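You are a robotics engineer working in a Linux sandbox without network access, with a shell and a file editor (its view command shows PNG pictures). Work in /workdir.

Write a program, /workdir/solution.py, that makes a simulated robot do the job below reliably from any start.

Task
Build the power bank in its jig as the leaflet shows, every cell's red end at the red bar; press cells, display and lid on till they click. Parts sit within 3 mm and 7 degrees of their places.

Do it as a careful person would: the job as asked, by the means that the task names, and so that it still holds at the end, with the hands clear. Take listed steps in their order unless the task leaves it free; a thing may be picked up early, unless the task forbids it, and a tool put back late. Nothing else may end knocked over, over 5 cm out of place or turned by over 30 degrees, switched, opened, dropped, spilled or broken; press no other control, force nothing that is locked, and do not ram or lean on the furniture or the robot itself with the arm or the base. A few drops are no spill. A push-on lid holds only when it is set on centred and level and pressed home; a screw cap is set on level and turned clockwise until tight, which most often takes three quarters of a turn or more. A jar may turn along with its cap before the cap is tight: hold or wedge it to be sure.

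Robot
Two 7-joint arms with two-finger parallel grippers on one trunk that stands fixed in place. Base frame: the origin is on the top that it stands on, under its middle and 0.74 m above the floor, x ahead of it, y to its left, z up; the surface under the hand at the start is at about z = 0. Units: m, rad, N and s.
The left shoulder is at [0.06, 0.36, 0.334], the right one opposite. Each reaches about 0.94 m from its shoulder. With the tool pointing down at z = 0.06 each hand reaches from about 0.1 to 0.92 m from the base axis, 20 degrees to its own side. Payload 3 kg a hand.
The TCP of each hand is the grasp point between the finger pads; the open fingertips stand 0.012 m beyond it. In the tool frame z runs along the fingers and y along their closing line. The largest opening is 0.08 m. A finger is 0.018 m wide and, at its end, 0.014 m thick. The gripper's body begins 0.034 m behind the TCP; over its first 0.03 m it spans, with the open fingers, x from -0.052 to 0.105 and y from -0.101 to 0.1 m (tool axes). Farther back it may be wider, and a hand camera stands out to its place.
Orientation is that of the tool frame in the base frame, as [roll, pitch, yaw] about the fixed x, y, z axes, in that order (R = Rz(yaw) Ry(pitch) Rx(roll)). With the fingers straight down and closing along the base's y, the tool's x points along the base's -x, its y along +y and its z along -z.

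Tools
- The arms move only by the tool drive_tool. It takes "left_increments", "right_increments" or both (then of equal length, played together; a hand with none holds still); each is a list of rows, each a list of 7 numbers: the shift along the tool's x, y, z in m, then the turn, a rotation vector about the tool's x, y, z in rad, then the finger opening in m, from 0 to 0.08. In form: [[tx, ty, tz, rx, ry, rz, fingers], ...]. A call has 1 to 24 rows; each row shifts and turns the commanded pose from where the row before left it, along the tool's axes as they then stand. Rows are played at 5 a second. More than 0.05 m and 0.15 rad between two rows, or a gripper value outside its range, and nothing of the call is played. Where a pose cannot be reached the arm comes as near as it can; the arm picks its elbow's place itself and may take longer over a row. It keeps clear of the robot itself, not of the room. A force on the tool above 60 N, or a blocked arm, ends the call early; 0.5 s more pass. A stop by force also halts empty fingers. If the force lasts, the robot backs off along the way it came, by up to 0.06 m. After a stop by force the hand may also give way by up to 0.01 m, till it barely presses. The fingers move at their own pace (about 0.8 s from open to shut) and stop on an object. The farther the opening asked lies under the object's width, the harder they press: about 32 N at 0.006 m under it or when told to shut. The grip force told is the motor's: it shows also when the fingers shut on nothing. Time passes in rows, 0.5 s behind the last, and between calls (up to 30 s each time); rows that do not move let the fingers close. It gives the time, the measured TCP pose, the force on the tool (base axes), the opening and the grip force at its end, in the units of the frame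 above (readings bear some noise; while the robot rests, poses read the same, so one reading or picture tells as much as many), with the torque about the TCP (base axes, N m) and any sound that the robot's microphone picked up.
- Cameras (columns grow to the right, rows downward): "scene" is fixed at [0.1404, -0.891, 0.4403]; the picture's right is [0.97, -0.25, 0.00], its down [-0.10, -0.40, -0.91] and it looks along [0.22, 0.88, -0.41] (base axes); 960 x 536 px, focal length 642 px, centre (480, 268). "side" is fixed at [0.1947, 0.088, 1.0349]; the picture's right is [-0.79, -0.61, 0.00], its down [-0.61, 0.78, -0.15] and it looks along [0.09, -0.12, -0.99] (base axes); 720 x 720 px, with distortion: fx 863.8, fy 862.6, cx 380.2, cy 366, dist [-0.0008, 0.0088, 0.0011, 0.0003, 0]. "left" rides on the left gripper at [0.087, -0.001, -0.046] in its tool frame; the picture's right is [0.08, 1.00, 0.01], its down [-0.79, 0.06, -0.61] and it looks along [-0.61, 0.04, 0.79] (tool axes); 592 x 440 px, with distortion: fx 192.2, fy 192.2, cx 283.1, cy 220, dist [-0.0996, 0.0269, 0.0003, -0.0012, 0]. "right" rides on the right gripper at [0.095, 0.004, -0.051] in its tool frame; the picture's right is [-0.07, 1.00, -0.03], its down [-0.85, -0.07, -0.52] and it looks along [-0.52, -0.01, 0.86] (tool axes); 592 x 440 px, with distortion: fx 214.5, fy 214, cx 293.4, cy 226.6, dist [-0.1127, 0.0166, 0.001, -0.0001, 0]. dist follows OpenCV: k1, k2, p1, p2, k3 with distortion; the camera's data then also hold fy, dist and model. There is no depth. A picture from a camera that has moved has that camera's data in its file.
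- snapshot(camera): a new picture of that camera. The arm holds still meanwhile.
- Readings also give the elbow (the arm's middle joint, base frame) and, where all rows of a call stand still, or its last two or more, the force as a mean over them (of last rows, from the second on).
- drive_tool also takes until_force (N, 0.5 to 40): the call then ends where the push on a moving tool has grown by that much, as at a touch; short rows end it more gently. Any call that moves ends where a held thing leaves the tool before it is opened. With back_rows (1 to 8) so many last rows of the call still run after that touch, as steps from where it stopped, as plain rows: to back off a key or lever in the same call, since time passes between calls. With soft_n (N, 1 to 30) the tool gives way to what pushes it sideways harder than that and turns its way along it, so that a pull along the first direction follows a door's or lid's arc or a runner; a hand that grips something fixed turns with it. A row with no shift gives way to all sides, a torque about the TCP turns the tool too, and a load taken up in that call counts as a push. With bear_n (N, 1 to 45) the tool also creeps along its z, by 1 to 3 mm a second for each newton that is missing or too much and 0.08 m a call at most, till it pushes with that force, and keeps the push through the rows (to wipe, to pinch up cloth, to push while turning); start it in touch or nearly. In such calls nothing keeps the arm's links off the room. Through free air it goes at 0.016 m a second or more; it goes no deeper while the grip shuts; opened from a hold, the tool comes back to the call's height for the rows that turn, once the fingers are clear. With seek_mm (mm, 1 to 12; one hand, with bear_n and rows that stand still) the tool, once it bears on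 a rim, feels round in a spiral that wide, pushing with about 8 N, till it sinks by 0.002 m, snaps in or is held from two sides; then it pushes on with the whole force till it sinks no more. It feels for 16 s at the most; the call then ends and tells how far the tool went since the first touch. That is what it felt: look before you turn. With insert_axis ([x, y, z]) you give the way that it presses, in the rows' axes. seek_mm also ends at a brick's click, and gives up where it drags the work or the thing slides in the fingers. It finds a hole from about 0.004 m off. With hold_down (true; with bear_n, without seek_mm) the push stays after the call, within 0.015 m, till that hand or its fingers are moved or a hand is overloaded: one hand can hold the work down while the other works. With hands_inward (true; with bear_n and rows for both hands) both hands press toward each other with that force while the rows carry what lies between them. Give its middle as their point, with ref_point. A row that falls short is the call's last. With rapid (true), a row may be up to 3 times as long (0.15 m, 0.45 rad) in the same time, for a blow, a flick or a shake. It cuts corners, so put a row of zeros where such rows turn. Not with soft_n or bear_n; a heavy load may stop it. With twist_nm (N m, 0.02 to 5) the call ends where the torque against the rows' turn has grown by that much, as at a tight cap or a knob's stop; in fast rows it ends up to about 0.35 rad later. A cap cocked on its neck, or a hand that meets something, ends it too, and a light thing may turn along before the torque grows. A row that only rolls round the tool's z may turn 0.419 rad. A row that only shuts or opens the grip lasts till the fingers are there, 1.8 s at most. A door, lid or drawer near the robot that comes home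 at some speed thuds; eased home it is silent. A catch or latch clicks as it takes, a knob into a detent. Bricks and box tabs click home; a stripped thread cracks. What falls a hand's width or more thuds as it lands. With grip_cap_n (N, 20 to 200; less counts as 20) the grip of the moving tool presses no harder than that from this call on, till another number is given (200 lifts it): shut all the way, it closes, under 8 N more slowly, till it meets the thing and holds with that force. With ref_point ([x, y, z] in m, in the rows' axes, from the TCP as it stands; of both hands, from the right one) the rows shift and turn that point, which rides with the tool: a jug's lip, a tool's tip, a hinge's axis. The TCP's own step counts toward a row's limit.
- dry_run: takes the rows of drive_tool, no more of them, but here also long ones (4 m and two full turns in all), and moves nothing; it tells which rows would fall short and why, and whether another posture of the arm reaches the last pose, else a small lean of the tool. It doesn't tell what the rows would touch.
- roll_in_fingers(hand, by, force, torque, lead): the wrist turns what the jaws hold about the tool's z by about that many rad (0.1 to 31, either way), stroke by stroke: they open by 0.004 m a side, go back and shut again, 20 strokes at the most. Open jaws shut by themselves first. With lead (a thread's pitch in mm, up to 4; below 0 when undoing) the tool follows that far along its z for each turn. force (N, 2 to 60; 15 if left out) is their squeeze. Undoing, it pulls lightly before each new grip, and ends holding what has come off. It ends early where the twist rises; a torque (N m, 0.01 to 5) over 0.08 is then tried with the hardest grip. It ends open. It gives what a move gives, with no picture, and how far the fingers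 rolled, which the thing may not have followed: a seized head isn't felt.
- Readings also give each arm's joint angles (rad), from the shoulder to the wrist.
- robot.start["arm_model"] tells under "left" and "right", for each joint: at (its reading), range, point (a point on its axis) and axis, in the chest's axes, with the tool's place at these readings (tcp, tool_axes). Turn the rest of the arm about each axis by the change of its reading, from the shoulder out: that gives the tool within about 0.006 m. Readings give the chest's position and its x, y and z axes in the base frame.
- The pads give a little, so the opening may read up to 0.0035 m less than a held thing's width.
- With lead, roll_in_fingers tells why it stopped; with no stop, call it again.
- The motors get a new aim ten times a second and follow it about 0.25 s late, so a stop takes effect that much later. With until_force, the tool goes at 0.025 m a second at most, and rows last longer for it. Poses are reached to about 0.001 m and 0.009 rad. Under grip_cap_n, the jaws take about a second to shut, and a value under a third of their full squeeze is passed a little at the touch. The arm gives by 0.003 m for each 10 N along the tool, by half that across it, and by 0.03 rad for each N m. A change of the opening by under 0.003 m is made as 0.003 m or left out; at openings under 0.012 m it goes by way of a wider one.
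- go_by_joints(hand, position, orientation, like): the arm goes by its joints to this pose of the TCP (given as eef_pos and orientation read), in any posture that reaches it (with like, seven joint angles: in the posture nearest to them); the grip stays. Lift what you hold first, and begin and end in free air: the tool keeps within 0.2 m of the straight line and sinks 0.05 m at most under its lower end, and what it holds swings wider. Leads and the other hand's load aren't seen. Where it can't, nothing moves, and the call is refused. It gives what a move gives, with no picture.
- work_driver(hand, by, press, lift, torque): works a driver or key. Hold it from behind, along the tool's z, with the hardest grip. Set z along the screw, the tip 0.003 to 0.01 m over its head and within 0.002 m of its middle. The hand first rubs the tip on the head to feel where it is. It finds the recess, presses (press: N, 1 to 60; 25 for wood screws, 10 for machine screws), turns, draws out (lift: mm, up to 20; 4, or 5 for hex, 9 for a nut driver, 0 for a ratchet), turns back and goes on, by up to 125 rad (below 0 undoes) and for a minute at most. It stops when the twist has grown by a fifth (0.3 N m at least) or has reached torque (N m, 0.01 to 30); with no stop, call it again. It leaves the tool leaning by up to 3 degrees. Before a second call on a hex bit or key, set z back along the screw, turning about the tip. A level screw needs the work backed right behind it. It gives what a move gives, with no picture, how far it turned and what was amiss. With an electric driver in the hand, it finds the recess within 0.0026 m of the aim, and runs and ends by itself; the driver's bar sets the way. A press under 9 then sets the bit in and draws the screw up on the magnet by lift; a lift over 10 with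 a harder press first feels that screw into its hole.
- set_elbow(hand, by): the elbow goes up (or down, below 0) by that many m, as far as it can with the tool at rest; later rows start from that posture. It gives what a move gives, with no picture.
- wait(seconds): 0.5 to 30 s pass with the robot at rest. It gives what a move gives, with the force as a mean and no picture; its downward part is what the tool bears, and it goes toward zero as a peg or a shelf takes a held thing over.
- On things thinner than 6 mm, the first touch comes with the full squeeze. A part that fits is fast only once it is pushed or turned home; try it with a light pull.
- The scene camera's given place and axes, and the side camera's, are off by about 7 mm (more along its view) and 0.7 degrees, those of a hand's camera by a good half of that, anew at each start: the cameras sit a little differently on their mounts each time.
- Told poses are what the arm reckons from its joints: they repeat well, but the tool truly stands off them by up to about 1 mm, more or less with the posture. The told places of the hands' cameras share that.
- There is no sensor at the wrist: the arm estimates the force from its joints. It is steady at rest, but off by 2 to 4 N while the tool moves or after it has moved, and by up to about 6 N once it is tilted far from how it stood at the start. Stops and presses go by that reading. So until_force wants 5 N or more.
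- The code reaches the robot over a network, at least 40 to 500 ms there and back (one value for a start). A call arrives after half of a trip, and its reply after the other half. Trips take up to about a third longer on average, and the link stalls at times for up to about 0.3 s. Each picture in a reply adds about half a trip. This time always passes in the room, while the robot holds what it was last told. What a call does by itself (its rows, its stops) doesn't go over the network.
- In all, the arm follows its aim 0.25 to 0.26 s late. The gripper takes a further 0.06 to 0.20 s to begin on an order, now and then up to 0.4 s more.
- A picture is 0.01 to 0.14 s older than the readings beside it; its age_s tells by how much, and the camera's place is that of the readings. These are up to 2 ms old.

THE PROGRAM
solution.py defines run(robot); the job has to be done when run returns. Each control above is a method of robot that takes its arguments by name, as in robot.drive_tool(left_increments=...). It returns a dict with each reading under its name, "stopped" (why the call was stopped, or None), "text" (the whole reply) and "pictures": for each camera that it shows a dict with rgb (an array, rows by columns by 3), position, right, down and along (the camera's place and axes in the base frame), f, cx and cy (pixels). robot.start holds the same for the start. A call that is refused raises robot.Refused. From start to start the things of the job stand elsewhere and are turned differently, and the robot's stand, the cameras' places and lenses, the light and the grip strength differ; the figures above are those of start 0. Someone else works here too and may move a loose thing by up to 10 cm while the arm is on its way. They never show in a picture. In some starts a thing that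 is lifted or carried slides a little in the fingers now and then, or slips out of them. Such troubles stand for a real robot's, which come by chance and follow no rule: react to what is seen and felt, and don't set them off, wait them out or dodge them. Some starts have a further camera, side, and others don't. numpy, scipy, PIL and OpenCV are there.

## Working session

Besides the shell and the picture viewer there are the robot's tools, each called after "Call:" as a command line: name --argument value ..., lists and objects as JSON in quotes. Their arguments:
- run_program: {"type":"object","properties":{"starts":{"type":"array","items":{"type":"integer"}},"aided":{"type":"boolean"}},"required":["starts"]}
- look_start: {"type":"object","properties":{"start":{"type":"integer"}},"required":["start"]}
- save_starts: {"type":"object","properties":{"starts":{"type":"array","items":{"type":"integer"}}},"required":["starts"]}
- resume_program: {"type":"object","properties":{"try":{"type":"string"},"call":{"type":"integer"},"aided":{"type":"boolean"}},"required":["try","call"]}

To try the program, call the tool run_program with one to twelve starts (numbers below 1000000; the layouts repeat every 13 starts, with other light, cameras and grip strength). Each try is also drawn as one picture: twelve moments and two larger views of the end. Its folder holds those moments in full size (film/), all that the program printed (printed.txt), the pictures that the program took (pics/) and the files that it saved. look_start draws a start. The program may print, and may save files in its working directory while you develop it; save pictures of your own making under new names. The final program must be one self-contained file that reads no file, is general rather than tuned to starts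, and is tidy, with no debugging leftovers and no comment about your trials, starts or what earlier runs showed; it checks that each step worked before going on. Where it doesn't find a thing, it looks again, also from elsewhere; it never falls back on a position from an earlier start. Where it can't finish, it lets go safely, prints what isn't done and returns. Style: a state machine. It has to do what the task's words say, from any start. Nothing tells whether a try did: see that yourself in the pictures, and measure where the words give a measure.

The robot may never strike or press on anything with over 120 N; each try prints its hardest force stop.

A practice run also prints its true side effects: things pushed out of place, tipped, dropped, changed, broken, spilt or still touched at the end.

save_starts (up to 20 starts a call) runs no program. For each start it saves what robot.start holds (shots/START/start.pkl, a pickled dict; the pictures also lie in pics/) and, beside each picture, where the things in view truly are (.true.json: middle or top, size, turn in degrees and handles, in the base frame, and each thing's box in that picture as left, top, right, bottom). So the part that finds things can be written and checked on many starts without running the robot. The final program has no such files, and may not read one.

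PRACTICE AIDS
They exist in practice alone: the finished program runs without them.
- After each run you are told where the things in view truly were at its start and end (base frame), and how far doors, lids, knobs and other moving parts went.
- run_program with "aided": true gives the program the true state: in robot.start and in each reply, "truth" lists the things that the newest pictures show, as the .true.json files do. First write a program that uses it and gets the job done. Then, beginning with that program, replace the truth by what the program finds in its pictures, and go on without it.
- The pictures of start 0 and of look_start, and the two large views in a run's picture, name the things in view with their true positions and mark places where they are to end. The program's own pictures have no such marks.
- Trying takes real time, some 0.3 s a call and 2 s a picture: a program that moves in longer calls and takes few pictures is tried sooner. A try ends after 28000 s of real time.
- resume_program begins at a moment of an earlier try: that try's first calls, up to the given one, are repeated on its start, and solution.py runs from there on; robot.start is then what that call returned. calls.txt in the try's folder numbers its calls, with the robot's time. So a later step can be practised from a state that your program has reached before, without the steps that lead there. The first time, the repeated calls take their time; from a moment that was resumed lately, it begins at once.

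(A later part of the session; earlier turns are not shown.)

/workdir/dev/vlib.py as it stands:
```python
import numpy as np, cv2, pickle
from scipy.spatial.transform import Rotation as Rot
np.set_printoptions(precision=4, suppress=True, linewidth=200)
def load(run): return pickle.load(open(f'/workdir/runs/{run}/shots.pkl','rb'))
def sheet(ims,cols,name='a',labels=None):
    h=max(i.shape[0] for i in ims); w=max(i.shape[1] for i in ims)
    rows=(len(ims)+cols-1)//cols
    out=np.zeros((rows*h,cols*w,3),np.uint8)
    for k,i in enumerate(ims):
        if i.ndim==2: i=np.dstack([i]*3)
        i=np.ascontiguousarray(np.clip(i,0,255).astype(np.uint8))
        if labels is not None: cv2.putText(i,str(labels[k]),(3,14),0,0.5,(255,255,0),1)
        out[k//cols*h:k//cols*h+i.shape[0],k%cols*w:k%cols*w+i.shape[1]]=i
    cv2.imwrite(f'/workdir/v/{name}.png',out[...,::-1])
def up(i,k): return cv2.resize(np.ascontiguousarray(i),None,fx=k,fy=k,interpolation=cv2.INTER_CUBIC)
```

View /workdir/runs/048_start190/film.png

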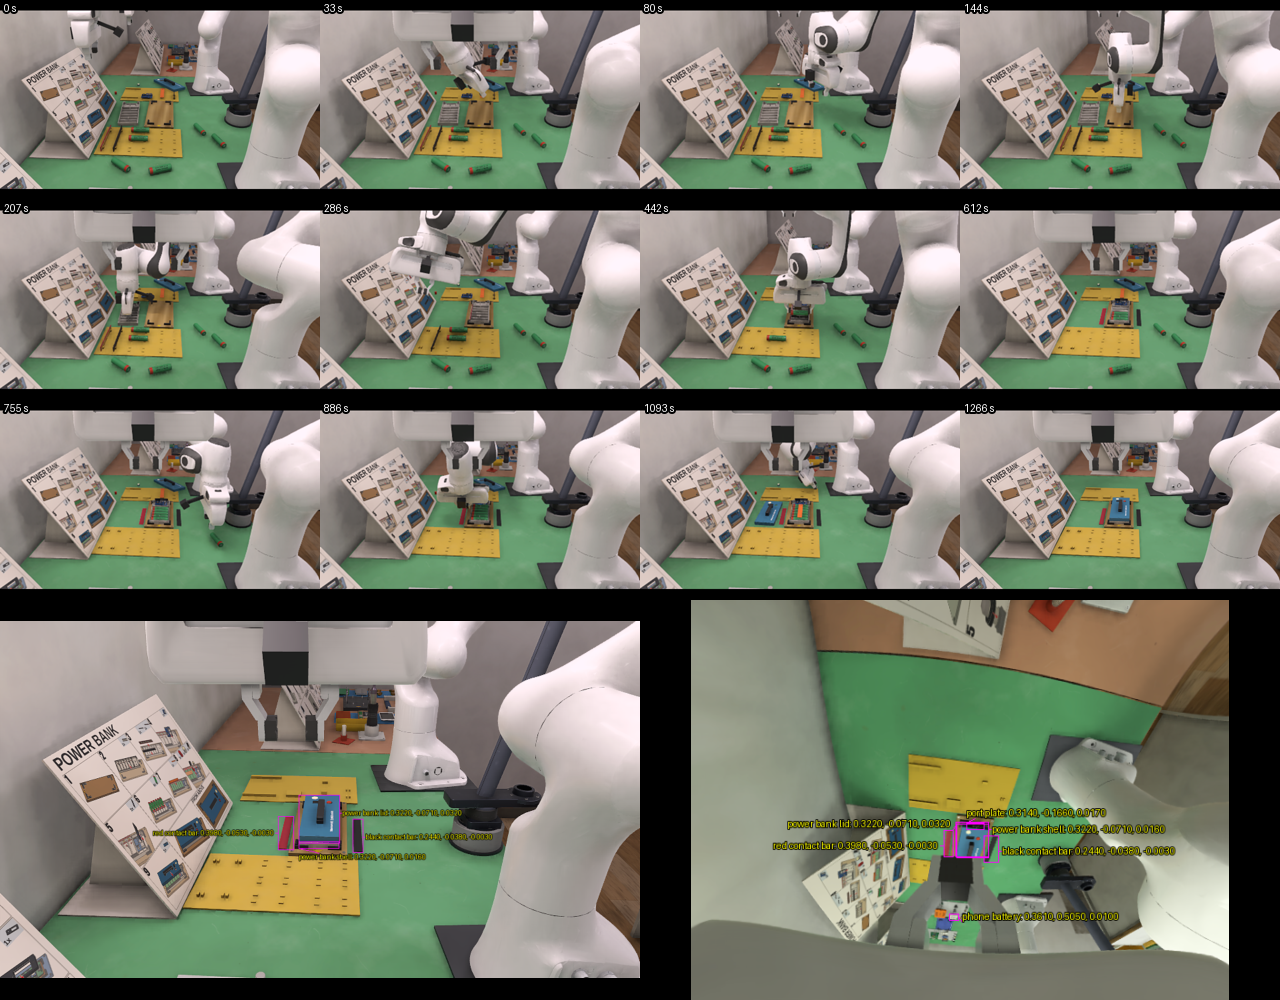

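```bash
cd /workdir; cat src/a_head.py src/g_job.py
```

```text
"""Builds the power bank in its jig with two arms and their hand cameras.

Lengths are in mm and angles in rad, except where the robot is spoken to. A pose is a 4 x 4 matrix.
A part's own axes are those of the finished power bank: x from the cells toward the board,
y toward the red bar, z up.
"""
import functools
import itertools
from collections import namedtuple

import cv2
import numpy as np
from scipy.spatial.transform import Rotation

X, Y, Z = np.eye(3)
CORNERS = np.array(list(itertools.product((False, True), repeat=3)))


# ---------------------------------------------------------------------------------------- geometry

def pose(at=(0, 0, 0), turn=(0, 0, 0)):
    T = np.eye(4)
    T[:3, :3] = Rotation.from_rotvec(np.array(turn, float)).as_matrix()
    T[:3, 3] = at
    return T


def inverse(T):
    return np.linalg.inv(T)


def carry(T, points):
    return np.asarray(points) @ T[:3, :3].T + T[:3, 3]


def nudged(T, step):
    """T shifted by step[:3] and turned about its own origin by step[3:], both in base axes."""
    out = pose(turn=step[3:]) @ T
    out[:3, 3] = T[:3, 3] + step[:3]
    return out


def difference(T, origin):
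    """The step that nudges origin into T."""
    turn = Rotation.from_matrix(T[:3, :3] @ origin[:3, :3].T).as_rotvec()
    return np.r_[T[:3, 3] - origin[:3, 3], turn]


def raised(T, by):
    return pose(by * Z) @ T


def unit(v):
    return v / np.maximum(np.linalg.norm(v, axis=-1, keepdims=True), 1e-12)


def dot(a, b):
    return (a * b).sum(-1)


def wrapped(angle):
    return (angle + np.pi) % (2 * np.pi) - np.pi


def heading(v):
    return np.arctan2(v[1], v[0])


def angle_between(a, b):
    return np.arccos(np.clip(dot(unit(a), unit(b)), -1, 1))


def turn_between(a, b):
    return unit(np.cross(a, b)) * angle_between(a, b)


# ------------------------------------------------------------------------------------------- the job

# Places of the camera for the left hand (x, y, yaw, pitch); those of the right hand mirror them.
OVERVIEW = [(370, 370, 0, 0.45), (370, 210, 0, 0.45), (370, 50, 0, 0.45), (220, 20, -0.9, 0.45),
            (200, 130, -0.6, 0.55), (300, 250, 0, 0.58), (300, 380, 0, 0.58)]
ORBIT = [(0.5, 0), (0.5, 0.5), (-0.5, 0.5), (-0.5, 0), (-1.5, 0), (-1.5, 0.5), (-2.5, 0.3), (-2.5, 0)]
CLOSE_UP = [(0, -50), (0, 50), (1, 40), (1, -30), (2, -50), (2, 50)]    # quarter turns, place along the jig
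OVERVIEW_HEIGHT = 260
HEIGHTS = (70, 140, 230, 330)   # at which a hand may cross the bench
NEAR = np.array([0.1, 0.1, 0.1, 3])     # poses whose columns differ by less count as one
# Where a part is tried in its seat, one place after another.
PECKS = [(0, 0), (0, -0.7), (0, 0.7), (0.7, 0), (-0.7, 0), (0.7, -0.7), (-0.7, 0.7), (0.7, 0.7), (-0.7, -0.7),
         (0, -1.6), (0, 1.6), (1.6, 0), (-1.6, 0)]
HOVER = 7       # how far short of a part the fingertips stop for a last look
STAND_OFF = 100     # from where a hand comes straight at a part that the other one holds
FIRMEST = 46    # N
PATIENCE = 40   # fresh starts and setbacks that one step may take


def squared(hold, grip, scale):
    """A part's pose in tool axes once the pads have turned it square and pushed it to the middle."""
    across = hold[:3, :3] @ grip.across
    pivot = carry(hold, scale * np.array(grip.at) + 3 * grip.side)
    return pose(pivot * (1, 0, 1), turn_between(across, np.sign(across[1]) * Y)) @ pose(-pivot) @ hold


def nearest_same(kind, target, to):
    """Of the poses that leave a part as it is at the target, the one that is turned least from another."""
    if kind in ("cell", *ROUND):
        axis = 1 if kind == "cell" else 2
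        return nudged(to, np.r_[target[:3, 3] - to[:3, 3], turn_between(to[:3, axis], target[:3, axis])])
    return min((target @ same for same in SAME.get(kind, SPINS[:1])), key=lambda T: np.linalg.norm(difference(T, to)[3:]))


class Job:
    """The state machine: each state is a method that returns the next one."""

    def __init__(self, robot):
        self.robot = robot
        self.arms = [Arm(robot, name) for name in ("right", "left")]
        self.bench = Bench(self.arms)
        self.steps = list(STEPS)
        self.part = self.move = self.hold = self.aside = self.lost = None
        self.effort = self.pecks = self.presses = self.mishaps = 0
        self.felt_home = self.looked_under = False
        self.tried, self.missed = [], []

    def run(self):
        state = self.start
        while state:
            try:
                state = state()
            except (Setback, self.robot.Refused, ValueError, IndexError) as trouble:
                print(f"Setback: {trouble}")
                self.effort += 1
                last = state in (self.give_up, self.finish)
                state = None if last else self.recover if self.effort < PATIENCE else self.give_up

    # Getting about

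    def arc(self, start, goal, height, outward):
        """Stops from one pose to another at some height: straight up and across, or out along the fingers and round."""
        legs = []
        for end in (start, goal):
            away = -end[:3, 2] if outward and end[2, 2] < -0.3 else Z
            free = pose(away / away[2] * max(0, self.bench.level + HEIGHTS[0] - end[2, 3])) @ end
            ahead = np.clip(440 - backed(free, WRIST_BACK)[0, 3], 0, outward)
            legs.append([end, free, pose((ahead, 0, max(0, self.bench.level + height - free[2, 3]))) @ free])
        return legs[0][1:] + legs[1][::-1]

    def room_for(self, arm):
        """A function that tells how clear of everything the hand and what it holds are at a pose."""
        points = hand_points(arm.opening)
        held = self.part if self.hold is not None and arm is self.arm else None
        if held:
            points = np.r_[points, carry(self.hold, skin(held.scale * held.shape.solids, 8))]
        hands = [hand_at(other.aim, other.gap) for other in self.arms if other is not arm]
        return lambda tool: self.bench.clearance(carry(tool, points), held, hands)

    def clear_arcs(self, arm, start, goal):
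        """The lowest arc of each kind that is clear of everything, the least cramped first."""
        def cramp(outward):
            stops = self.arc(start, goal, HEIGHTS[0], outward)
            return round(arm.cramp(stops[:1] + arm.between(stops[0], stops[1:-1], 60, 0.5)) / 5)

        room = self.room_for(arm)
        for outward in sorted((0, 170, 70), key=cramp):
            for height in HEIGHTS:
                stops = self.arc(start, goal, height, outward)
                needed = np.clip(room(stops[0]), min(0, room(start)), 9) - 1
                if all(room(tool) > needed for tool in [stops[0], *arm.between(stops[0], stops[1:-1], 30, 0.25)]):
                    yield stops
                    break

    def way(self, arm, goal, move=None):
        """Stops that take the hand to a pose from which it can go on with a move; None if there are none."""
        for stops in self.clear_arcs(arm, arm.aim, goal):
            onwards = ([move.pick, *rest] for rest in self.clear_arcs(arm, move.pick, move.place)) if move else [()]
            if any(arm.reaches(*stops, *onward) for onward in onwards):
                return stops
        return None

    def go(self, goal, arm=None, **options):
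        arm = arm or self.arm
        if not (stops := self.way(arm, goal)):
            self.unwind(arm)
        if not (stops := stops or self.way(arm, goal)):
            raise Setback(f"the {arm.name} hand has no clear way")
        arm.travel(*stops[:-1], *arm.between(stops[-2], [goal], 8)[-5:], stride=45 if self.hold is None else 30, **options)
        if np.linalg.norm(difference(arm.pose, goal) * (1, 1, 1, 100, 100, 100)) > 2.5:
            arm.aim = arm.pose
            arm.drive(goal, **options)

    def park(self, arm):
        place = tool_pose((370, 460 * arm.side, 380), -arm.side * np.pi / 2)
        if np.linalg.norm(difference(arm.aim, place)) > 5:
            if arm.twisted:
                self.unwind(arm)
            self.go(place, arm)

    def unwind(self, arm):
        """Brings an arm back to its plain posture, by its joints, once the hand has risen clear."""
        room = self.room_for(arm)
        for _ in range(16):
            clear = all(room(arm.tool_at(joints)) > 8 for joints in arm.back_to_plain(0.05))
            if clear and arm.take_postures(arm.back_to_plain(0.2)[1:]):
                return
            arm.feel(pose(25 * unit((330, 200 * arm.side, 450) - arm.aim[:3, 3])) @ arm.aim, until_force=2 * TOUCH)

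    def use(self, arm):
        self.park(self.arms[arm is self.arms[0]])
        self.arm = arm
        if arm.twisted:
            self.unwind(arm)

    def look_from(self, eye, yaw, pitch, target=None):
        """A picture from a place, or from as near to it as the hand gets with the target in sight."""
        arm = self.arm
        inward = unit((300 * X - eye) * (1, 1, 0))
        ways = itertools.product((pitch, 0.6), (0, 50, 120), (0, 40, 80, 140, 220), (0, 0.8, -0.8, 1.6, -1.6))
        tools = [arm.eye_at(eye + higher * Z + aside * inward, yaw + turn, lean) for lean, higher, aside, turn in ways]
        for tool in sorted(tools, key=lambda tool: target is not None and not arm.sees(tool, target)):
            if arm.strain(tool) < 1 and not arm.cramped(tool) and self.bench.clearance(carry(tool, hand_points(WIDEST))) > 8:
                if stops := self.way(arm, tool):
                    arm.travel(*stops, rest=1)
                    return arm.look()
        raise Setback("no place to look from")

    def look_round(self, place, yaw):
        """Pictures of a place from both sides."""
        side = carry(pose(turn=yaw * Z), 70 * Y)
        eyes = [np.r_[place[:2], self.bench.level + 145] + way * side for way in (1, -1)]
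        eyes.sort(key=lambda eye: np.linalg.norm(eye - self.arm.aim[:3, 3]))
        return [self.look_from(eye, yaw, 0.4, place) for eye in eyes]

    def look_over(self, place, radius, height, pitch):
        """Pictures of a place from four sides, by the nearer hand."""
        self.use(max(self.arms, key=lambda arm: arm.side * place[1] + 100 * (arm is self.arm)))
        return [self.look_from(place + (*aside, height), self.arm.easy_yaw(place), pitch, place) for aside in circle(radius)[::3]]

    # What the states share

    @property
    def step(self):
        return self.steps[0]

    @property
    def base(self):
        return next(thing for thing in self.bench.parts if thing.kind == self.step.base)

    @property
    def seat(self):
        if self.aside is not None:
            return self.aside
        return self.base.pose @ pose(self.bench.scale * np.array(self.step.at))

    @property
    def seated_tool(self):
        """The tool's pose when the part that it holds is in its seat."""
        return nearest_same(self.part.kind, self.seat, self.move.place @ self.hold) @ inverse(self.hold)

    @property
    def yaw(self):
        return self.arm.coordinates(self.arm.aim)[6]

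    def overview(self, arm):
        """Pictures of the arm's half of the bench, from other places at each new attempt."""
        self.use(arm)
        shift = np.r_[circle(30)[5 * self.effort % 12], -40] if self.bench.jig else 0
        return [self.look_from(np.array([x, y * arm.side, OVERVIEW_HEIGHT]) + shift, yaw * arm.side, pitch)
                for x, y, yaw, pitch in OVERVIEW]

    def refit_assembly(self, views):
        """The shell has some play in the jig and takes the other parts along; the board has some of its own."""
        for thing in self.bench.built:
            if thing.kind in ("shell", "board"):
                before = thing.pose
                fit(thing, views, stiffness((0.3, 0.3, 0.01), (1e-4, 1e-4, 0.005)), others=self.bench.parts, reaches=(2, 1.5, 1.5))
                for other in self.bench.built[1:] if thing.kind == "shell" else ():
                    other.pose = thing.pose @ inverse(before) @ other.pose

    def sight(self, part, views, span):
        """Fits a resting part to fresh pictures. Tells whether they bear it out, the newest too if it can tell."""
        others, expected, rated = self.bench.parts, part.pose, []
        for reach, count in ((span, 5), (3.5 * span, 10)):
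            part.pose = expected
            slide(part, views, lattice((reach, count), (reach, count), (span / 2, 1), (0, 0), (0, 0), (span / 80, 1)), others)
            if span > 1:
                fit(part, views, stiffness((3, 3, 3), (0.1, 0.1, 0.1)), others=others, reaches=(3, 2))
                slide_lengthwise(part, views, others)
            fit(part, views, stiffness((3, 3, 3), (0.1, 0.1, 0.1)), others=others, reaches=(3, 2, 1.5))
            settle(part, views, others)
            newest, shown = agreement(part, views[-1:], others)
            rated.append((min(agreement(part, views, others)[0], 2 * newest if shown > 8 else 1), part.pose))
            if rated[0][0] > 0.65:
                break
        share, part.pose = rated[-1] if rated[-1][0] > rated[0][0] + 0.1 else rated[0]
        part.pose = self.bench.rested(part)
        return share > 0.4

    def mind_ends(self, views):
        part = self.part
        if part.kind in ROUND and ends_mistaken(part, views):
            part.pose = part.turned(np.pi * X).pose
            part.shape = (SHAPES if part.upright else FALLEN_SHAPES)[part.kind]
            raise Setback(f"the {part.kind} is the other way up")
        if part.kind in TWO_WAYS and not part.fallen and sides_mistaken(part, views, self.bench.parts):
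            part.pose = part.turned(np.pi * Z).pose
            raise Setback(f"the {part.kind} is the other way round")

    def trace(self, lost, views, within):
        """Adds a lost part to the loose ones, if the pictures show it and a close look bears that out."""
        bench = self.bench
        for _ in range(3):
            found = bench.missing(lost.kind) and bench.find_stray(lost, views, within)
            if not found:
                return
            if sure := bench.find_stray(found, self.look_over(found.middle, 55, 105, 0.1), 25):
                return bench.loose.append(sure)
            bench.doubted += [found] * STRIKES

    def off_seat(self, part):
        """How far a part's corners are from their places, sideways and upward."""
        off = part.corners() - part.at(nearest_same(part.kind, self.seat, part.pose)).corners()
        return np.linalg.norm(off[:, :2], axis=1).max(), off[:, 2].max()

    def in_seat(self, part):
        sideways, upward = self.off_seat(part)
        return sideways < 2.5 and upward < (9 if part.kind == "cell" else 3.5 if part.kind in PRESSES else 2.2)

    def moves(self, part):
        if part.fallen and self.aside is None:
            return rescues(self.bench, self.arms, part, self.seat)
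        return moves(self.bench, self.arms, part, self.seat, LEANS if self.aside is None else ROUGH_LEANS)

    def went_wrong(self, move):
        """Whether a move has been tried, or the fingers have missed twice from much the same places."""
< truncated lines 335-443 >
...          for yaw, pitch in ORBIT:
                arm.drive(arm.eye_at(310 * X, yaw * arm.side, pitch, 240), rest=1)
                views.append(arm.look())
            balance_colours(arm.rig, views)
        calibrate_by_landmarks(views, rigs)
        bench.plan = Plan(views, bench.level + 10)
        bench.find_fixtures(bench.plan)
        bench.loose = []
        bench.find_jig(bench.plan)
        if not bench.jig:
            raise Setback("the jig isn't in sight")
        calibrate_by_edges([bench.jig], views, rigs)
        bench.measure()
        bench.find_parts(bench.plan)
        for arm in self.arms[::-1]:
            self.use(arm)
            for quarters, along in CLOSE_UP:
                tool = tool_pose(bench.jig.place((along, 0, 62)), heading(bench.jig.pose[:3, 1]) - arm.side * quarters * np.pi / 2)
                views.append(self.look_from(carry(tool, arm.rig.camera[:3, 3]), arm.coordinates(tool)[6], 0))
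        calibrate_by_edges([thing for thing in bench.parts if thing.kind in ("jig", "shell", "lid", "board")], views, rigs)
        bench.measure()
        for thing in bench.parts:
            thing.pose = levelled(thing)
        return self.next_step

    def next_step(self):
        bench, self.aside, self.felt_home = self.bench, None, False
        self.effort += 1
        if not self.steps or self.effort > PATIENCE:
            return self.give_up if self.steps else self.finish
        wanted = [thing for thing in bench.loose if thing.kind == self.step.kind]
        if self.lost or not wanted:
            return self.search if self.lost else self.search_widely
        for self.part in filter(self.in_seat, wanted):
            if self.presses < 2:
                return self.check
        for self.part in bench.in_the_way(wanted[0].at(self.seat)):
            if self.part not in wanted:
                return self.make_room
            wanted = [self.part]
        for self.part in sorted(wanted, key=lambda thing: next((move.cost for move in self.moves(thing)), 99)):
            if self.choose_move(self.moves(self.part)):
                return self.approach
        return self.make_room

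    def make_room(self):
        """Lays a part that is in the way or hard to grip on a free place; else a thing that crowds it; else drags it out."""
        bench, wanted, seat = self.bench, self.part, self.seat

        def suits(thing):
            tools = [(move.arm, thing.pose @ inverse(self.part.pose) @ move.pick) for move in picks]
            reached = any(arm.strain(tool) < 0.7 and bench.clearance(carry(tool, HAND_SKIN)) > 1 for arm, tool in tools)
            onward = rescues(bench, self.arms, thing, seat) if thing.fallen else moves(bench, self.arms, thing, seat, LEANS[:3])
            return reached and (thing.kind != self.step.kind or thing.leans or any(onward))

        gaps = {thing: thing.distances(wanted.corners()).min() for thing in bench.loose if thing is wanted or not topples(thing)}
        for self.part in sorted(gaps, key=lambda thing: (topples(thing), thing is not wanted, gaps[thing])):
            picks = gaps[self.part] < 35 and list(itertools.islice(moves(bench, self.arms, self.part, None, ROUGH_LEANS), 10))
            for self.aside in itertools.islice(bench.free_places(self.part, suits), 6 if picks else 0):
                if self.choose_move(self.moves(self.part)):
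                    return self.approach
        self.part, self.aside = wanted, None
        if not topples(wanted) and self.choose_move(drags(bench, self.arms, wanted)):
            return self.approach
        self.tried, self.missed, self.presses = [], [], 0
        raise self.lose("lies where no hand gets at it")

    def search(self):
        """Looks for a lost part round the place where it was last seen."""
        bench, lost, self.lost = self.bench, self.lost, None
        views = self.look_over(np.r_[lost.middle[:2], bench.level], 75, 200, 0.4)
        bench.forget_moved(views)
        self.trace(lost, views, 190)
        bench.find_parts(Plan(views, bench.level + 10))
        return self.search_widely if bench.missing(self.step.kind) else self.next_step

    def search_widely(self):
        """Looks for a missing part all over the bench. One that hasn't been seen at all may lie under the lid."""
        bench, kind = self.bench, self.step.kind
        bench.plan = Plan([view for arm in self.arms for view in self.overview(arm)], bench.level + 10)
        bench.loose = [thing for thing in bench.loose if agreement(thing, bench.plan.views, bench.parts)[0] > 0.25]
        bench.find_parts(bench.plan)
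        lid = next((thing for thing in bench.loose if thing.kind == "lid" and not self.looked_under), None)
        seen = self.part is not None and self.part.kind == kind
        if seen or not lid:
            self.trace(self.part if seen else Thing(kind, raised(self.seat, 50), bench.scale), bench.plan.views, np.inf)
        if any(thing.kind == kind for thing in bench.loose):
            return self.next_step
        if lid:
            self.part = lid
            return self.make_room
        bench.doubted, bench.earlier, self.looked_under = [], [], False
        raise Setback(f"no {kind} is in sight")

    def approach(self):
        arm, part, planned = self.arm, self.part, self.part.pose

        def confirmed_pick(span):
            expected = part.at(part.pose)
            if not self.sight(part, views, span):
                self.bench.doubted += [expected] * 2
                raise self.lose()
            return nearest_same(part.kind, part.pose, planned) @ inverse(planned) @ self.move.pick

        back = bite(part, self.move.grip) + HOVER
        try:
            views = self.look_round(part.middle, arm.coordinates(self.move.pick)[6])
            self.go(backed(confirmed_pick(4), back), opening=opening_for(self.move.grip, part.scale), rest=2)
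        except Setback:
            if arm.bumped:
                self.bench.doubted += [part.at(planned)] * 2
                self.lose()
            raise
        if not self.width:
            return self.drag
        views.append(arm.look())
        self.move = self.move._replace(pick=confirmed_pick(1))
        self.mind_ends(views)
        arm.home_in(backed(self.move.pick, back - 3), [TIP * Z], 0.8)
        return self.grasp

    def drag(self):
        arm, move = self.arm, self.move
        arm.feel(raised(arm.aim, -10), stride=1.5, until_force=TOUCH)
        pressed = raised(arm.aim, -2)
        arm.feel(pressed, pose(difference(move.place, pressed)[:3] * (1, 1, 0)) @ pressed, stride=3, until_force=4 * TOUCH)
        arm.drive(raised(arm.aim, 20), stride=5)
        self.lose()
        return self.next_step

    def grasp(self):
        arm, part, move = self.arm, self.part, self.move
        depth = bite(part, move.grip)
        self.missed.append(move.pick)
        arm.feel(backed(move.pick, min(0, depth - 2)), stride=min(3, depth + 0.5), until_force=TOUCH + 2)
        if np.linalg.norm(difference(arm.pose, move.pick)[:3]) > 2:
            if arm.bumped:
                raise self.lose("has something beside it that the fingers met")
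            raise Setback(f"the {arm.name} arm doesn't get to its place")
        arm.drive(opening=0, rest=2)
        tool = arm.look().tool
        self.hold = squared(nearest_same(part.kind, inverse(tool) @ part.pose, move.hold), move.grip, part.scale)
        if not self.holding():
            raise Setback(f"the fingers didn't close on the {part.kind}")
        self.missed.pop()
        self.pecks = self.presses = self.mishaps = 0
        arm.drive(raised(arm.aim, 16), stride=4)
        return self.bring

    def bring(self):
        if self.part.fallen and self.aside is None:
            return self.hand_over
        self.go(raised(self.seated_tool, self.step.entry + 15 if self.aside is None else 20), rest=1)
        self.measure_hold()
        return self.insert if self.aside is None else self.lay_aside

    def hand_over(self):
        """A part that had fallen over is held out to the other hand, which takes it by its top."""
        giver, part = self.arm, self.part
        taker = leaver = self.arms[giver is self.arms[0]]
        self.go(self.move.place, rest=2)
        self.measure_hold()
        try:
            for move in takeovers(self.bench, taker, part, self.seat, self.move._replace(place=giver.pose)):
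                if (stops := self.way(taker, backed(move.pick, STAND_OFF))) and taker.reaches(*stops, move.pick):
                    self.hold = self.take_over(move, hand_at(giver.pose, giver.gap))
                    self.arm, self.move, part.shape, leaver = taker, move, SHAPES[part.kind], giver
                    return self.bring
            raise Setback(f"the other hand doesn't get at the {part.kind}")
        finally:
            leaver.feel(opening=leaver.gap + 3 * LET_GO, rest=2)
            leaver.feel(backed(leaver.aim, 10), backed(leaver.aim, STAND_OFF), stride=15)
            self.park(leaver)

    def lay_aside(self):
        """Sets the part down. A tiny one may cling to a pad."""
        self.arm.drive(raised(self.seated_tool, 6), stride=5)
        self.arm.feel(raised(self.seated_tool, -3), stride=1, until_force=TOUCH)
        self.let_go(wipe=self.part.radius < 20)
        if self.part.fallen or topples(self.part):
            self.lose()
        elif self.part.kind == "lid" and self.bench.missing(self.step.kind):
            self.lost, self.looked_under = Thing(self.step.kind, self.move.pick @ self.move.hold, self.bench.scale), True
        return self.next_step

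    def insert(self):
        """Lowers the part till it touches. If that is too soon, it is lifted and tried a little to one side."""
        arm, part, step = self.arm, self.part, self.step
        tool = pose(self.seat[:3, :2] @ PECKS[self.pecks % len(PECKS)]) @ raised(self.seated_tool, self.move.drop)
        depth = max(step.entry * part.scale - self.move.drop, 0) + 1.5
        over = raised(tool, depth)
        arm.home_in(over, part.at(self.hold).corners(), 0.4)
        for force in (TOUCH, 2 * TOUCH):
            arm.feel(raised(arm.aim, tool[2, 3] - force / TOUCH - arm.aim[2, 3]), stride=1.5, rest=1, until_force=force)
            left = arm.pose[2, 3] - tool[2, 3]
            if left < step.slack or left < 0.55 * depth and (self.pecks > 8 or self.clicked):
                self.let_go()
                part.pose, self.felt_home = nearest_same(part.kind, self.seat, part.pose), left < 2.5
                return self.press if part.kind in PRESSES else self.check
            if left > 0.55 * depth:
                break
        arm.drive(raised(arm.aim, over[2, 3] - arm.aim[2, 3]), stride=3)
        self.pecks += 1
        if self.pecks % 5 == 0:
            raise Setback(f"the {part.kind} doesn't go in")
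        return self.bring

    def press(self):
        """Presses the part till it clicks, if it rests no higher than one that is set on well."""
        arm, part = self.arm, self.part
        self.presses += 1
        for at, gap in PRESSES[part.kind]:
            tool = min((tool_pose(carry(self.seat, part.scale * np.array(at)) + TIP * Z, heading(way * self.seat[:3, 0]))
                        for way in (1, -1)), key=lambda tool: abs(arm.coordinates(tool)[6] - self.yaw) + 9 * (arm.strain(tool) > 1))
            arm.drive(opening=gap, rest=1)
            self.go(raised(tool, 14))
            touched = arm.feel(raised(tool, -5), stride=2, until_force=TOUCH)
            if touched and self.in_seat(part.at(raised(self.seat, arm.pose[2, 3] - tool[2, 3] - 1))):
                self.bear_down()
            left = arm.pose[2, 3] - tool[2, 3]
            arm.drive(raised(tool, max(left, 9)), raised(tool, 25), stride=7)
            self.felt_home = -2.5 < left < 2.8 and (self.clicked or self.presses > 1 and left < 0.5)
            if self.felt_home and left < 1.3:
                break
        return self.check

    def check(self):
        """Sees whether the part sits in its place. One that was felt to go home needs less proof."""
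        part, bench = self.part, self.bench
        self.use(self.arm)
        views = self.look_round((self.seat[:3, 3] + bench.jig.middle) / 2, self.yaw)
        self.refit_assembly(views)
        part.pose = seat = nearest_same(part.kind, self.seat, part.pose)
        fit(part, views, stiffness((0.5, 0.5, 0.3), (0.01, 0.01, 0.01)), others=bench.parts, reaches=(2, 1.5, 1.5))
        share, sunk = agreement(part, views, bench.parts)[0], part.kind in ("cell", "port plate")
        if not self.felt_home or share < (0.15 if sunk else SURE):
            seen = self.sight(nearby := part.at(raised(seat, 3)), views, 6)
            if share < 0.55 or agreement(nearby, views, bench.parts)[0] > share + 0.1:
                part.pose = nearby.pose
                if not seen:
                    raise self.lose()
        if not self.in_seat(part):
            raise self.lose("sits askew")
        if self.effort > 1:
            self.mind_ends(views)
        if part.kind in PRESSES and not self.felt_home:
            return self.press if self.presses < 2 else self.next_step
        has_play = part.kind in ("shell", "board")
        part.pose = pose((*part.pose[:2, 3], seat[2, 3]), heading(part.pose[:3, 0]) * Z) if has_play else seat
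        bench.loose.remove(part)
        bench.built.append(part)
        bench.earlier = views
        self.steps.pop(0)
        self.effort, self.presses, self.tried, self.missed = 0, 0, [], []
        for arm in self.arms:
            arm.clicked = False
        return self.next_step

    def recover(self):
        """Gets clear after a setback and finds the state to go on from."""
        arm = self.arm
        if self.hold is not None and not self.holding():
            self.let_go()
            if self.aside is None and self.off_seat(self.part)[0] < 8:
                return self.check
            self.lose()
        arm.feel(raised(arm.aim, 20), stride=5)
        if not self.way(arm, arm.tool_at(PLAIN_POSTURE)):
            self.unwind(arm)
        self.use(arm)
        if self.hold is None:
            return self.next_step if self.bench.loose or self.bench.built else self.survey
        if self.aside is None and self.pecks:
            self.refit_assembly(self.look_round(self.bench.jig.middle, self.yaw))
        self.mishaps += 1
        if self.mishaps % 3 == 0 and not topples(self.part):
            self.choose_aside()
        return self.bring

    def give_up(self):
        print("Not done:", ", ".join(step.kind for step in self.steps))
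        if self.holding():
            if self.choose_aside():
                self.go(raised(self.seated_tool, 20))
            self.arm.feel(raised(self.arm.aim, self.bench.level + TIP - self.arm.aim[2, 3]), stride=1.5, until_force=TOUCH)
            self.let_go()
        return self.finish

    def finish(self):
        self.park(self.arm)


def run(robot):
    Job(robot).run()
```

```bash
cd /workdir; sed -n 258,372p src/g_job.py
```

```text
    def went_wrong(self, move):
        """Whether a move has been tried, or the fingers have missed twice from much the same places."""
        misses = sum(abs(move.pick[:3, 1] @ old[:3, 1]) > 0.95 and np.linalg.norm((move.pick - old) @ (0, 0, TIP, 1)) < 6
                     for old in self.missed)
        return misses > 1 or any(move.arm is old.arm and np.allclose(move.pick / NEAR, old.pick / NEAR, atol=1) for old in self.tried)

    def choose_move(self, choices):
        """Picks the best of these ways to move the part that hasn't just gone wrong. Tells whether there is one."""
        for move in choices:
            if not self.went_wrong(move):
                self.use(move.arm)
                if self.way(move.arm, backed(move.pick, bite(self.part, move.grip) + HOVER), move):
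                    self.move = move
                    self.tried.append(move)
                    return True
        return False

    def measure_hold(self):
        """Looks at the part in the fingers. A small one counts as slid only once it has touched too soon."""
        if not self.holding():
            raise Setback(f"the {self.part.kind} isn't in the fingers")
        view = self.arm.look()
        steady, slid = (self.part.at(view.tool @ self.hold) for _ in range(2))
        axes, lever = view.tool[:3, :3], slid.pose[:3, 3] - carry(view.tool, (TIP - 3) * Z)
        fit(steady, [view], stiffness((0.4, 0.3, 0.01), (1e-4, 1e-4, 0.01), axes), reaches=(1.5, 1.5))
        slide(slid, [view], np.array([np.r_[np.cross(turn * axes[:, 1], lever) - (down + 2) * Z, turn * axes[:, 1]]
                                      for down, turn in lattice((6, 12), (min(0.2, 10 / slid.radius), 8))]))
        fit(slid, [view], stiffness((0.4, 0.3, 1), (1e-4, 0.03, 0.01), axes), reaches=(2, 1.5, 1.5))
        least = 0.25 if slid.radius > 90 else 0.45 if self.pecks else 1
        plain = agreement(slid, [view])[0] > max(agreement(steady, [view])[0] + 0.2, least)
        self.part.pose = (slid if plain else steady).pose
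        self.hold = inverse(view.tool) @ self.part.pose

    def holding(self):
        return self.hold is not None and self.arm.grips(self.width)

    @property
    def width(self):
        return self.part.scale * self.move.grip.width

    def let_go(self, wipe=False):
        """Opens and rises. To wipe the part off the pads, the fingers open wider and first sink past it."""
        arm = self.arm
        self.part.pose, self.hold = arm.pose @ self.hold, None
        arm.drive(opening=max(self.width, arm.gap) + (8 if wipe else 2) * LET_GO, rest=2)
        if wipe and (room := self.bench.clearance(carry(arm.pose, hand_points(arm.gap)), self.part)) > 2.5:
            arm.feel(raised(arm.aim, -min(room - 1, 5)), stride=1, until_force=3 * TOUCH)
        arm.drive(raised(arm.aim, 6), raised(arm.aim, 22), stride=6)

    @property
    def clicked(self):
        return any(arm.clicked for arm in self.arms)

    def bear_down(self):
        """Pushes ever harder, without drifting sideways, till a step after the click or up to the firmest push."""
        arm, start = self.arm, self.arm.pose
        give = Z + unit((start[:3, 3] - arm.shoulder) * (1, 1, 0)) / 4     # the way in which the arm yields
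        for _ in range(20):
            clicked, step = self.clicked, np.clip((FIRMEST - arm.force[2]) / 6, 1.2, 2.5)
            stopped = arm.feel(pose(difference(start, arm.pose)[:3] * (0.5, 0.5, 0) - step * give) @ arm.aim, stride=1.3)
            skids = np.linalg.norm(difference(start, arm.pose)[:2]) > 3
            if stopped or skids or arm.force[2] > (10 if clicked else FIRMEST):
                return

    def take_over(self, move, hand):
        """Closes the fingers on the part that another hand holds out. Returns the part's pose in their axes."""
        arm, part = move.arm, Thing(self.part.kind, self.part.pose, self.part.scale)
        planned, views = part.pose, []
        self.go(backed(move.pick, STAND_OFF), arm, opening=opening_for(move.grip, part.scale), rest=2)
        for back in (45, 12, 8):
            views.append(arm.look())
            fit(part, views, stiffness((1.2, 1.2, 1.2), (0.015, 0.015, 0.015)), planned, [hand], (3, 2, 1.5))
            pick = nudged(move.pick, difference(part.pose @ inverse(planned) @ move.pick, move.pick) * (1, 1, 1, 0, 0, 0))
            arm.drive(backed(pick, back), stride=12, rest=2)
            arm.aim = arm.pose
        arm.feel(pick, stride=2, until_force=TOUCH + 2)
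        arm.drive(opening=0, rest=2)
        if not arm.grips(part.scale * move.grip.width):
            raise Setback(f"the other hand didn't close on the {part.kind}")
        return squared(nearest_same(part.kind, inverse(arm.look().tool) @ part.pose, move.hold), move.grip, part.scale)

    def choose_aside(self):
        """Picks a free place for the part in hand, to lie as it did. Tells whether there is one."""
        move, self.move = self.move, self.move._replace(place=self.move.pick) if self.part.fallen else self.move
        for self.aside in itertools.islice(self.bench.free_places(self.part.at(self.move.place @ self.hold)), 8):
            room = self.bench.clearance(carry(self.seated_tool, hand_points(self.width + 2 * LET_GO)), self.part)
            if room > 0.5 and self.way(self.arm, raised(self.seated_tool, 20)):
                return True
        self.aside, self.move = None, move
        return False

    def lose(self, why="isn't where it was"):
        """Strikes off the part in hand, so that it is looked for afresh."""
        self.bench.loose = [thing for thing in self.bench.loose if thing is not self.part]
        self.bench.doubted.append(self.part.at(self.part.pose))
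        self.lost = self.part
        return Setback(f"the {self.part.kind} {why}")

    # The states

    def start(self):
        for arm in self.arms:
            y, z = arm.aim[1:3, 3]
            arm.drive(raised(arm.aim, max(0, 330 - z)), tool_pose((410, y, 340)), opening=WIDEST)
        return self.survey

    def survey(self):
        bench, views, rigs = self.bench, [], [arm.rig for arm in self.arms]
        for arm in self.arms:
            views += self.overview(arm)
            for yaw, pitch in ORBIT:
                arm.drive(arm.eye_at(310 * X, yaw * arm.side, pitch, 240), rest=1)
                views.append(arm.look())
            balance_colours(arm.rig, views)
```

```bash
cd /workdir; sed -n 200,420p runs/048_start190/calls.txt | cut -c1-110 | awk '{printf "%s | ", $0} NR%3==0{print ""}'; cat dev/t106.py
```

```text
200 265.0 s go_by_joints | 201 266.2 s go_by_joints | 202 267.3 s go_by_joints | 
203 267.6 s dry_run | 204 270.6 s drive_tool | 205 270.8 s snapshot | 
206 271.1 s dry_run | 207 273.2 s drive_tool | 208 273.4 s snapshot | 
209 273.9 s dry_run | 210 274.1 s dry_run | 211 278.2 s drive_tool | 
212 278.4 s snapshot | 213 278.7 s dry_run | 214 281.6 s drive_tool | 
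215 281.8 s snapshot | 216 283.3 s go_by_joints | 217 284.5 s go_by_joints | 
218 285.7 s go_by_joints | 219 286.8 s go_by_joints | 220 288.0 s go_by_joints | 
221 289.2 s go_by_joints | 222 290.3 s go_by_joints | 223 292.0 s drive_tool | 
224 292.2 s dry_run | 225 293.0 s dry_run | 226 293.2 s dry_run | 
227 296.9 s drive_tool | 228 297.1 s snapshot | 229 297.4 s dry_run | 
230 300.3 s drive_tool | 231 300.5 s snapshot | 232 300.9 s dry_run | 
233 304.8 s drive_tool | 234 305.0 s snapshot | 235 306.8 s drive_tool | 
236 308.3 s drive_tool | 237 309.6 s drive_tool | 238 311.1 s drive_tool | 
239 311.3 s snapshot | 240 312.9 s drive_tool | 241 313.1 s dry_run | 
242 316.5 s drive_tool | 243 316.7 s snapshot | 244 318.3 s drive_tool | 
245 319.8 s drive_tool | 246 321.3 s drive_tool | 247 322.8 s drive_tool | 
248 325.7 s drive_tool | 249 327.0 s drive_tool | 250 328.5 s drive_tool | 
251 328.7 s dry_run | 252 330.6 s drive_tool | 253 330.8 s snapshot | 
254 331.1 s dry_run | 255 333.2 s drive_tool | 256 333.4 s snapshot | 
257 333.8 s dry_run | 258 337.7 s drive_tool | 259 337.9 s dry_run | 
260 338.1 s dry_run | 261 341.2 s drive_tool | 262 341.4 s snapshot | 
263 341.8 s dry_run | 264 343.9 s drive_tool | 265 344.1 s snapshot | 
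266 344.4 s dry_run | 267 347.2 s drive_tool | 268 347.4 s snapshot | 
269 349.1 s drive_tool | 270 350.6 s drive_tool | 271 351.8 s drive_tool | 
272 352.0 s snapshot | 273 353.6 s drive_tool | 274 353.9 s dry_run | 
275 356.1 s drive_tool | 276 356.4 s snapshot | 277 358.0 s drive_tool | 
278 359.5 s drive_tool | 279 361.0 s drive_tool | 280 362.5 s drive_tool | 
281 364.4 s drive_tool | 282 365.7 s drive_tool | 283 367.2 s drive_tool | 
284 367.4 s dry_run | 285 369.3 s drive_tool | 286 369.5 s snapshot | 
287 369.8 s dry_run | 288 371.9 s drive_tool | 289 372.1 s snapshot | 
290 372.5 s dry_run | 291 375.8 s drive_tool | 292 376.0 s dry_run | 
293 376.2 s dry_run | 294 380.9 s drive_tool | 295 381.1 s snapshot | 
296 381.4 s dry_run | 297 384.3 s drive_tool | 298 384.5 s snapshot | 
299 385.0 s dry_run | 300 390.1 s drive_tool | 301 390.3 s snapshot | 
302 392.0 s drive_tool | 303 393.5 s drive_tool | 304 395.0 s drive_tool | 
305 396.3 s drive_tool | 306 396.5 s snapshot | 307 398.1 s drive_tool | 
308 398.3 s dry_run | 309 402.1 s drive_tool | 310 402.3 s snapshot | 
311 403.9 s drive_tool | 312 405.4 s drive_tool | 313 406.9 s drive_tool | 
314 408.4 s drive_tool | 315 411.3 s drive_tool | 316 412.8 s drive_tool | 
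317 414.3 s drive_tool | 318 414.5 s dry_run | 319 416.4 s drive_tool | 
320 416.6 s snapshot | 321 416.9 s dry_run | 322 419.0 s drive_tool | 
323 419.2 s snapshot | 324 421.8 s dry_run | 325 422.1 s dry_run | 
326 426.6 s drive_tool | 327 426.8 s snapshot | 328 427.1 s dry_run | 
329 429.2 s drive_tool | 330 429.4 s snapshot | 331 429.8 s dry_run | 
332 432.7 s drive_tool | 333 432.9 s snapshot | 334 434.5 s drive_tool | 
335 436.0 s drive_tool | 336 438.0 s drive_tool | 337 438.2 s snapshot | 
338 439.8 s drive_tool | 339 440.0 s dry_run | 340 442.1 s drive_tool | 
341 442.4 s snapshot | 342 444.0 s drive_tool | 343 445.5 s drive_tool | 
344 447.0 s drive_tool | 345 449.9 s drive_tool | 346 451.2 s drive_tool | 
347 452.7 s drive_tool | 348 454.0 s drive_tool | 349 454.2 s dry_run | 
350 455.7 s drive_tool | 351 457.7 s drive_tool | 352 458.8 s drive_tool | 
353 459.9 s drive_tool | 354 461.0 s drive_tool | 355 462.1 s drive_tool | 
356 463.8 s drive_tool | 357 464.0 s dry_run | 358 466.7 s drive_tool | 
359 466.9 s snapshot | 360 467.2 s dry_run | 361 469.3 s drive_tool | 
362 469.5 s snapshot | 363 471.6 s dry_run | 364 471.8 s dry_run | 
365 474.1 s drive_tool | 366 474.3 s snapshot | 367 474.7 s dry_run | 
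368 476.8 s drive_tool | 369 477.0 s snapshot | 370 477.4 s dry_run | 
371 480.1 s drive_tool | 372 480.3 s snapshot | 373 481.9 s drive_tool | 
374 483.4 s drive_tool | 375 484.9 s drive_tool | 376 486.4 s drive_tool | 
377 486.7 s snapshot | 378 488.3 s drive_tool | 379 488.5 s dry_run | 
380 491.0 s drive_tool | 381 491.2 s snapshot | 382 492.8 s drive_tool | 
383 494.3 s drive_tool | 384 495.8 s drive_tool | 385 497.3 s drive_tool | 
386 500.2 s drive_tool | 387 501.7 s drive_tool | 388 503.2 s drive_tool | 
389 504.7 s drive_tool | 390 504.9 s dry_run | 391 506.4 s drive_tool | 
392 508.5 s drive_tool | 393 509.6 s drive_tool | 394 510.6 s drive_tool | 
395 511.7 s drive_tool | 396 512.8 s drive_tool | 397 513.9 s drive_tool | 
398 515.8 s drive_tool | 399 516.0 s dry_run | 400 517.9 s drive_tool | 
401 518.1 s snapshot | 402 518.5 s dry_run | 403 520.5 s drive_tool | 
404 520.8 s snapshot | 405 522.4 s dry_run | 406 522.6 s dry_run | 
407 527.3 s drive_tool | 408 527.5 s snapshot | 409 527.9 s dry_run | 
410 533.2 s drive_tool | 411 533.4 s snapshot | 412 533.8 s dry_run | 
413 537.9 s drive_tool | 414 538.1 s snapshot | 415 539.7 s drive_tool | 
416 541.2 s drive_tool | 417 543.2 s drive_tool | 418 543.4 s snapshot | 
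419 545.0 s drive_tool | 420 545.2 s dry_run | # crops round a point in final-build pictures: t106.py cols RUN:pic,pic:x,y,z:mm ...
import sys,glob,json,numpy as np,cv2
from vlib import sheet
ims=[];L=[];n=300
for a in sys.argv[2:]:
    run,pics,c,mm=a.split(':'); c=np.array(eval(c))/1000
    for p in pics.split(','):
        f=glob.glob(f'/workdir/runs/{run}/pics/{int(p):03d}_*.png')[0]; j=json.load(open(f[:-3]+'json')); im=cv2.imread(f)[...,::-1].copy()
        R=np.array([j['right'],j['down'],j['along']]); q=(c-j['position'])@R.T; K=np.array([[j['f'],0,j['cx']],[0,j['fy'],j['cy']],[0,0,1]])
        uv=cv2.projectPoints(q[None],np.zeros(3),np.zeros(3),K,np.array(j['dist'],float))[0].ravel(); k=n/(2*j['f']*float(mm)/1000/np.linalg.norm(q))
        o=cv2.warpAffine(im,np.array([[k,0,n/2-k*uv[0]],[0,k,n/2-k*uv[1]]]),(n,n),flags=cv2.INTER_CUBIC)
        ims.append(np.clip(o*(240/max(1,np.percentile(o,99.5))),0,255).astype(np.uint8)); L.append(run[-3:]+' '+p)
sheet(ims,int(sys.argv[1]),labels=L)
```

```bash
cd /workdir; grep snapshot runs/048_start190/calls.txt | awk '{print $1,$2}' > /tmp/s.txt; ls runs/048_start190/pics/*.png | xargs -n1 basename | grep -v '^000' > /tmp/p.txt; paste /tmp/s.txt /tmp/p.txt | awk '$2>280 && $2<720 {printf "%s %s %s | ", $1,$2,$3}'
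```

```text
215 281.8 214_left.png | 228 297.1 218_left.png | 231 300.5 236_left.png | 234 305.0 239_left.png | 239 311.3 243_left.png | 243 316.7 246_left.png | 253 330.8 260_left.png | 256 333.4 263_left.png | 262 341.4 267_left.png | 265 344.1 272_left.png | 268 347.4 276_left.png | 272 352.0 287_left.png | 276 356.4 290_left.png | 286 369.5 297_right.png | 289 372.1 300_right.png | 295 381.1 303_right.png | 298 384.5 307_right.png | 301 390.3 312_right.png | 306 396.5 322_right.png | 310 402.3 325_right.png | 320 416.6 332_left.png | 323 419.2 335_left.png | 327 426.8 338_left.png | 330 429.4 344_left.png | 333 432.9 348_left.png | 337 438.2 358_left.png | 341 442.4 362_left.png | 359 466.9 366_left.png | 362 469.5 369_left.png | 366 474.3 372_left.png | 369 477.0 376_left.png | 372 480.3 381_left.png | 377 486.7 400_left.png | 381 491.2 403_left.png | 401 518.1 407_left.png | 404 520.8 410_left.png | 408 527.5 413_left.png | 411 533.4 418_left.png | 414 538.1 422_left.png | 418 543.4 443_left.png | 422 550.5 447_left.png | 443 578.4 451_left.png | 446 581.0 454_left.png | 453 595.5 457_left.png | 468 600.2 461_left.png | 487 623.0 466_left.png | 492 629.4 487_left.png | 496 635.7 491_left.png | 514 659.5 498_right.png | 517 662.1 513_right.png | 523 670.5 533_right.png | 526 673.1 538_right.png | 529 676.4 542_right.png | 534 683.1 561_right.png | 538 689.2 564_right.png | 557 713.8 570_left.png | 560 716.5 573_left.png | 
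```

```bash
cd /workdir; wc -l /tmp/s.txt /tmp/p.txt; cat /tmp/p.txt | sed 's/.png//' | tr '\n' ' ' | cut -c1-1500; cd dev; python t106.py 5 048_start190:236,239,260,263,267,272,276,287,290,297,300,322,325,332,358,362,400,403,443,447:322,-50,10:130
```

```text
 194 /tmp/s.txt
 194 /tmp/p.txt
 388 total
008_right 011_right 015_right 019_right 022_right 026_right 029_right 032_right 034_right 037_right 039_right 041_right 044_right 046_right 049_right 066_left 069_left 072_left 076_left 079_left 083_left 086_left 089_left 091_left 094_left 096_left 098_left 1000_right 1004_right 1008_right 101_left 1027_right 1030_right 104_left 106_left 110_left 113_left 117_left 120_left 124_left 127_left 133_right 136_right 139_right 142_right 146_right 149_right 170_right 174_right 177_right 183_right 192_right 195_right 202_left 205_left 209_left 214_left 218_left 236_left 239_left 243_left 246_left 260_left 263_left 267_left 272_left 276_left 287_left 290_left 297_right 300_right 303_right 307_right 312_right 322_right 325_right 332_left 335_left 338_left 344_left 348_left 358_left 362_left 366_left 369_left 372_left 376_left 381_left 400_left 403_left 407_left 410_left 413_left 418_left 422_left 443_left 447_left 451_left 454_left 457_left 461_left 466_left 487_left 491_left 498_right 513_right 533_right 538_right 542_right 561_right 564_right 570_left 573_left 576_left 582_left 586_left 605_left 609_left 626_right 632_right 636_right 640_right 664_left 667_left 670_left 673_left 677_left 680_left 684_left 687_left 696_right 704_right 709_right 713_right 717_right 737_right 741_right 755_left 758_left 762_left 766_left 770_left 781_left 784_left 789_right 792_right 795_right 798_right 801_right 804_right 807_right 812_left 815_left 818_left 821_left 824_left 828_left 831_left 837_right
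```

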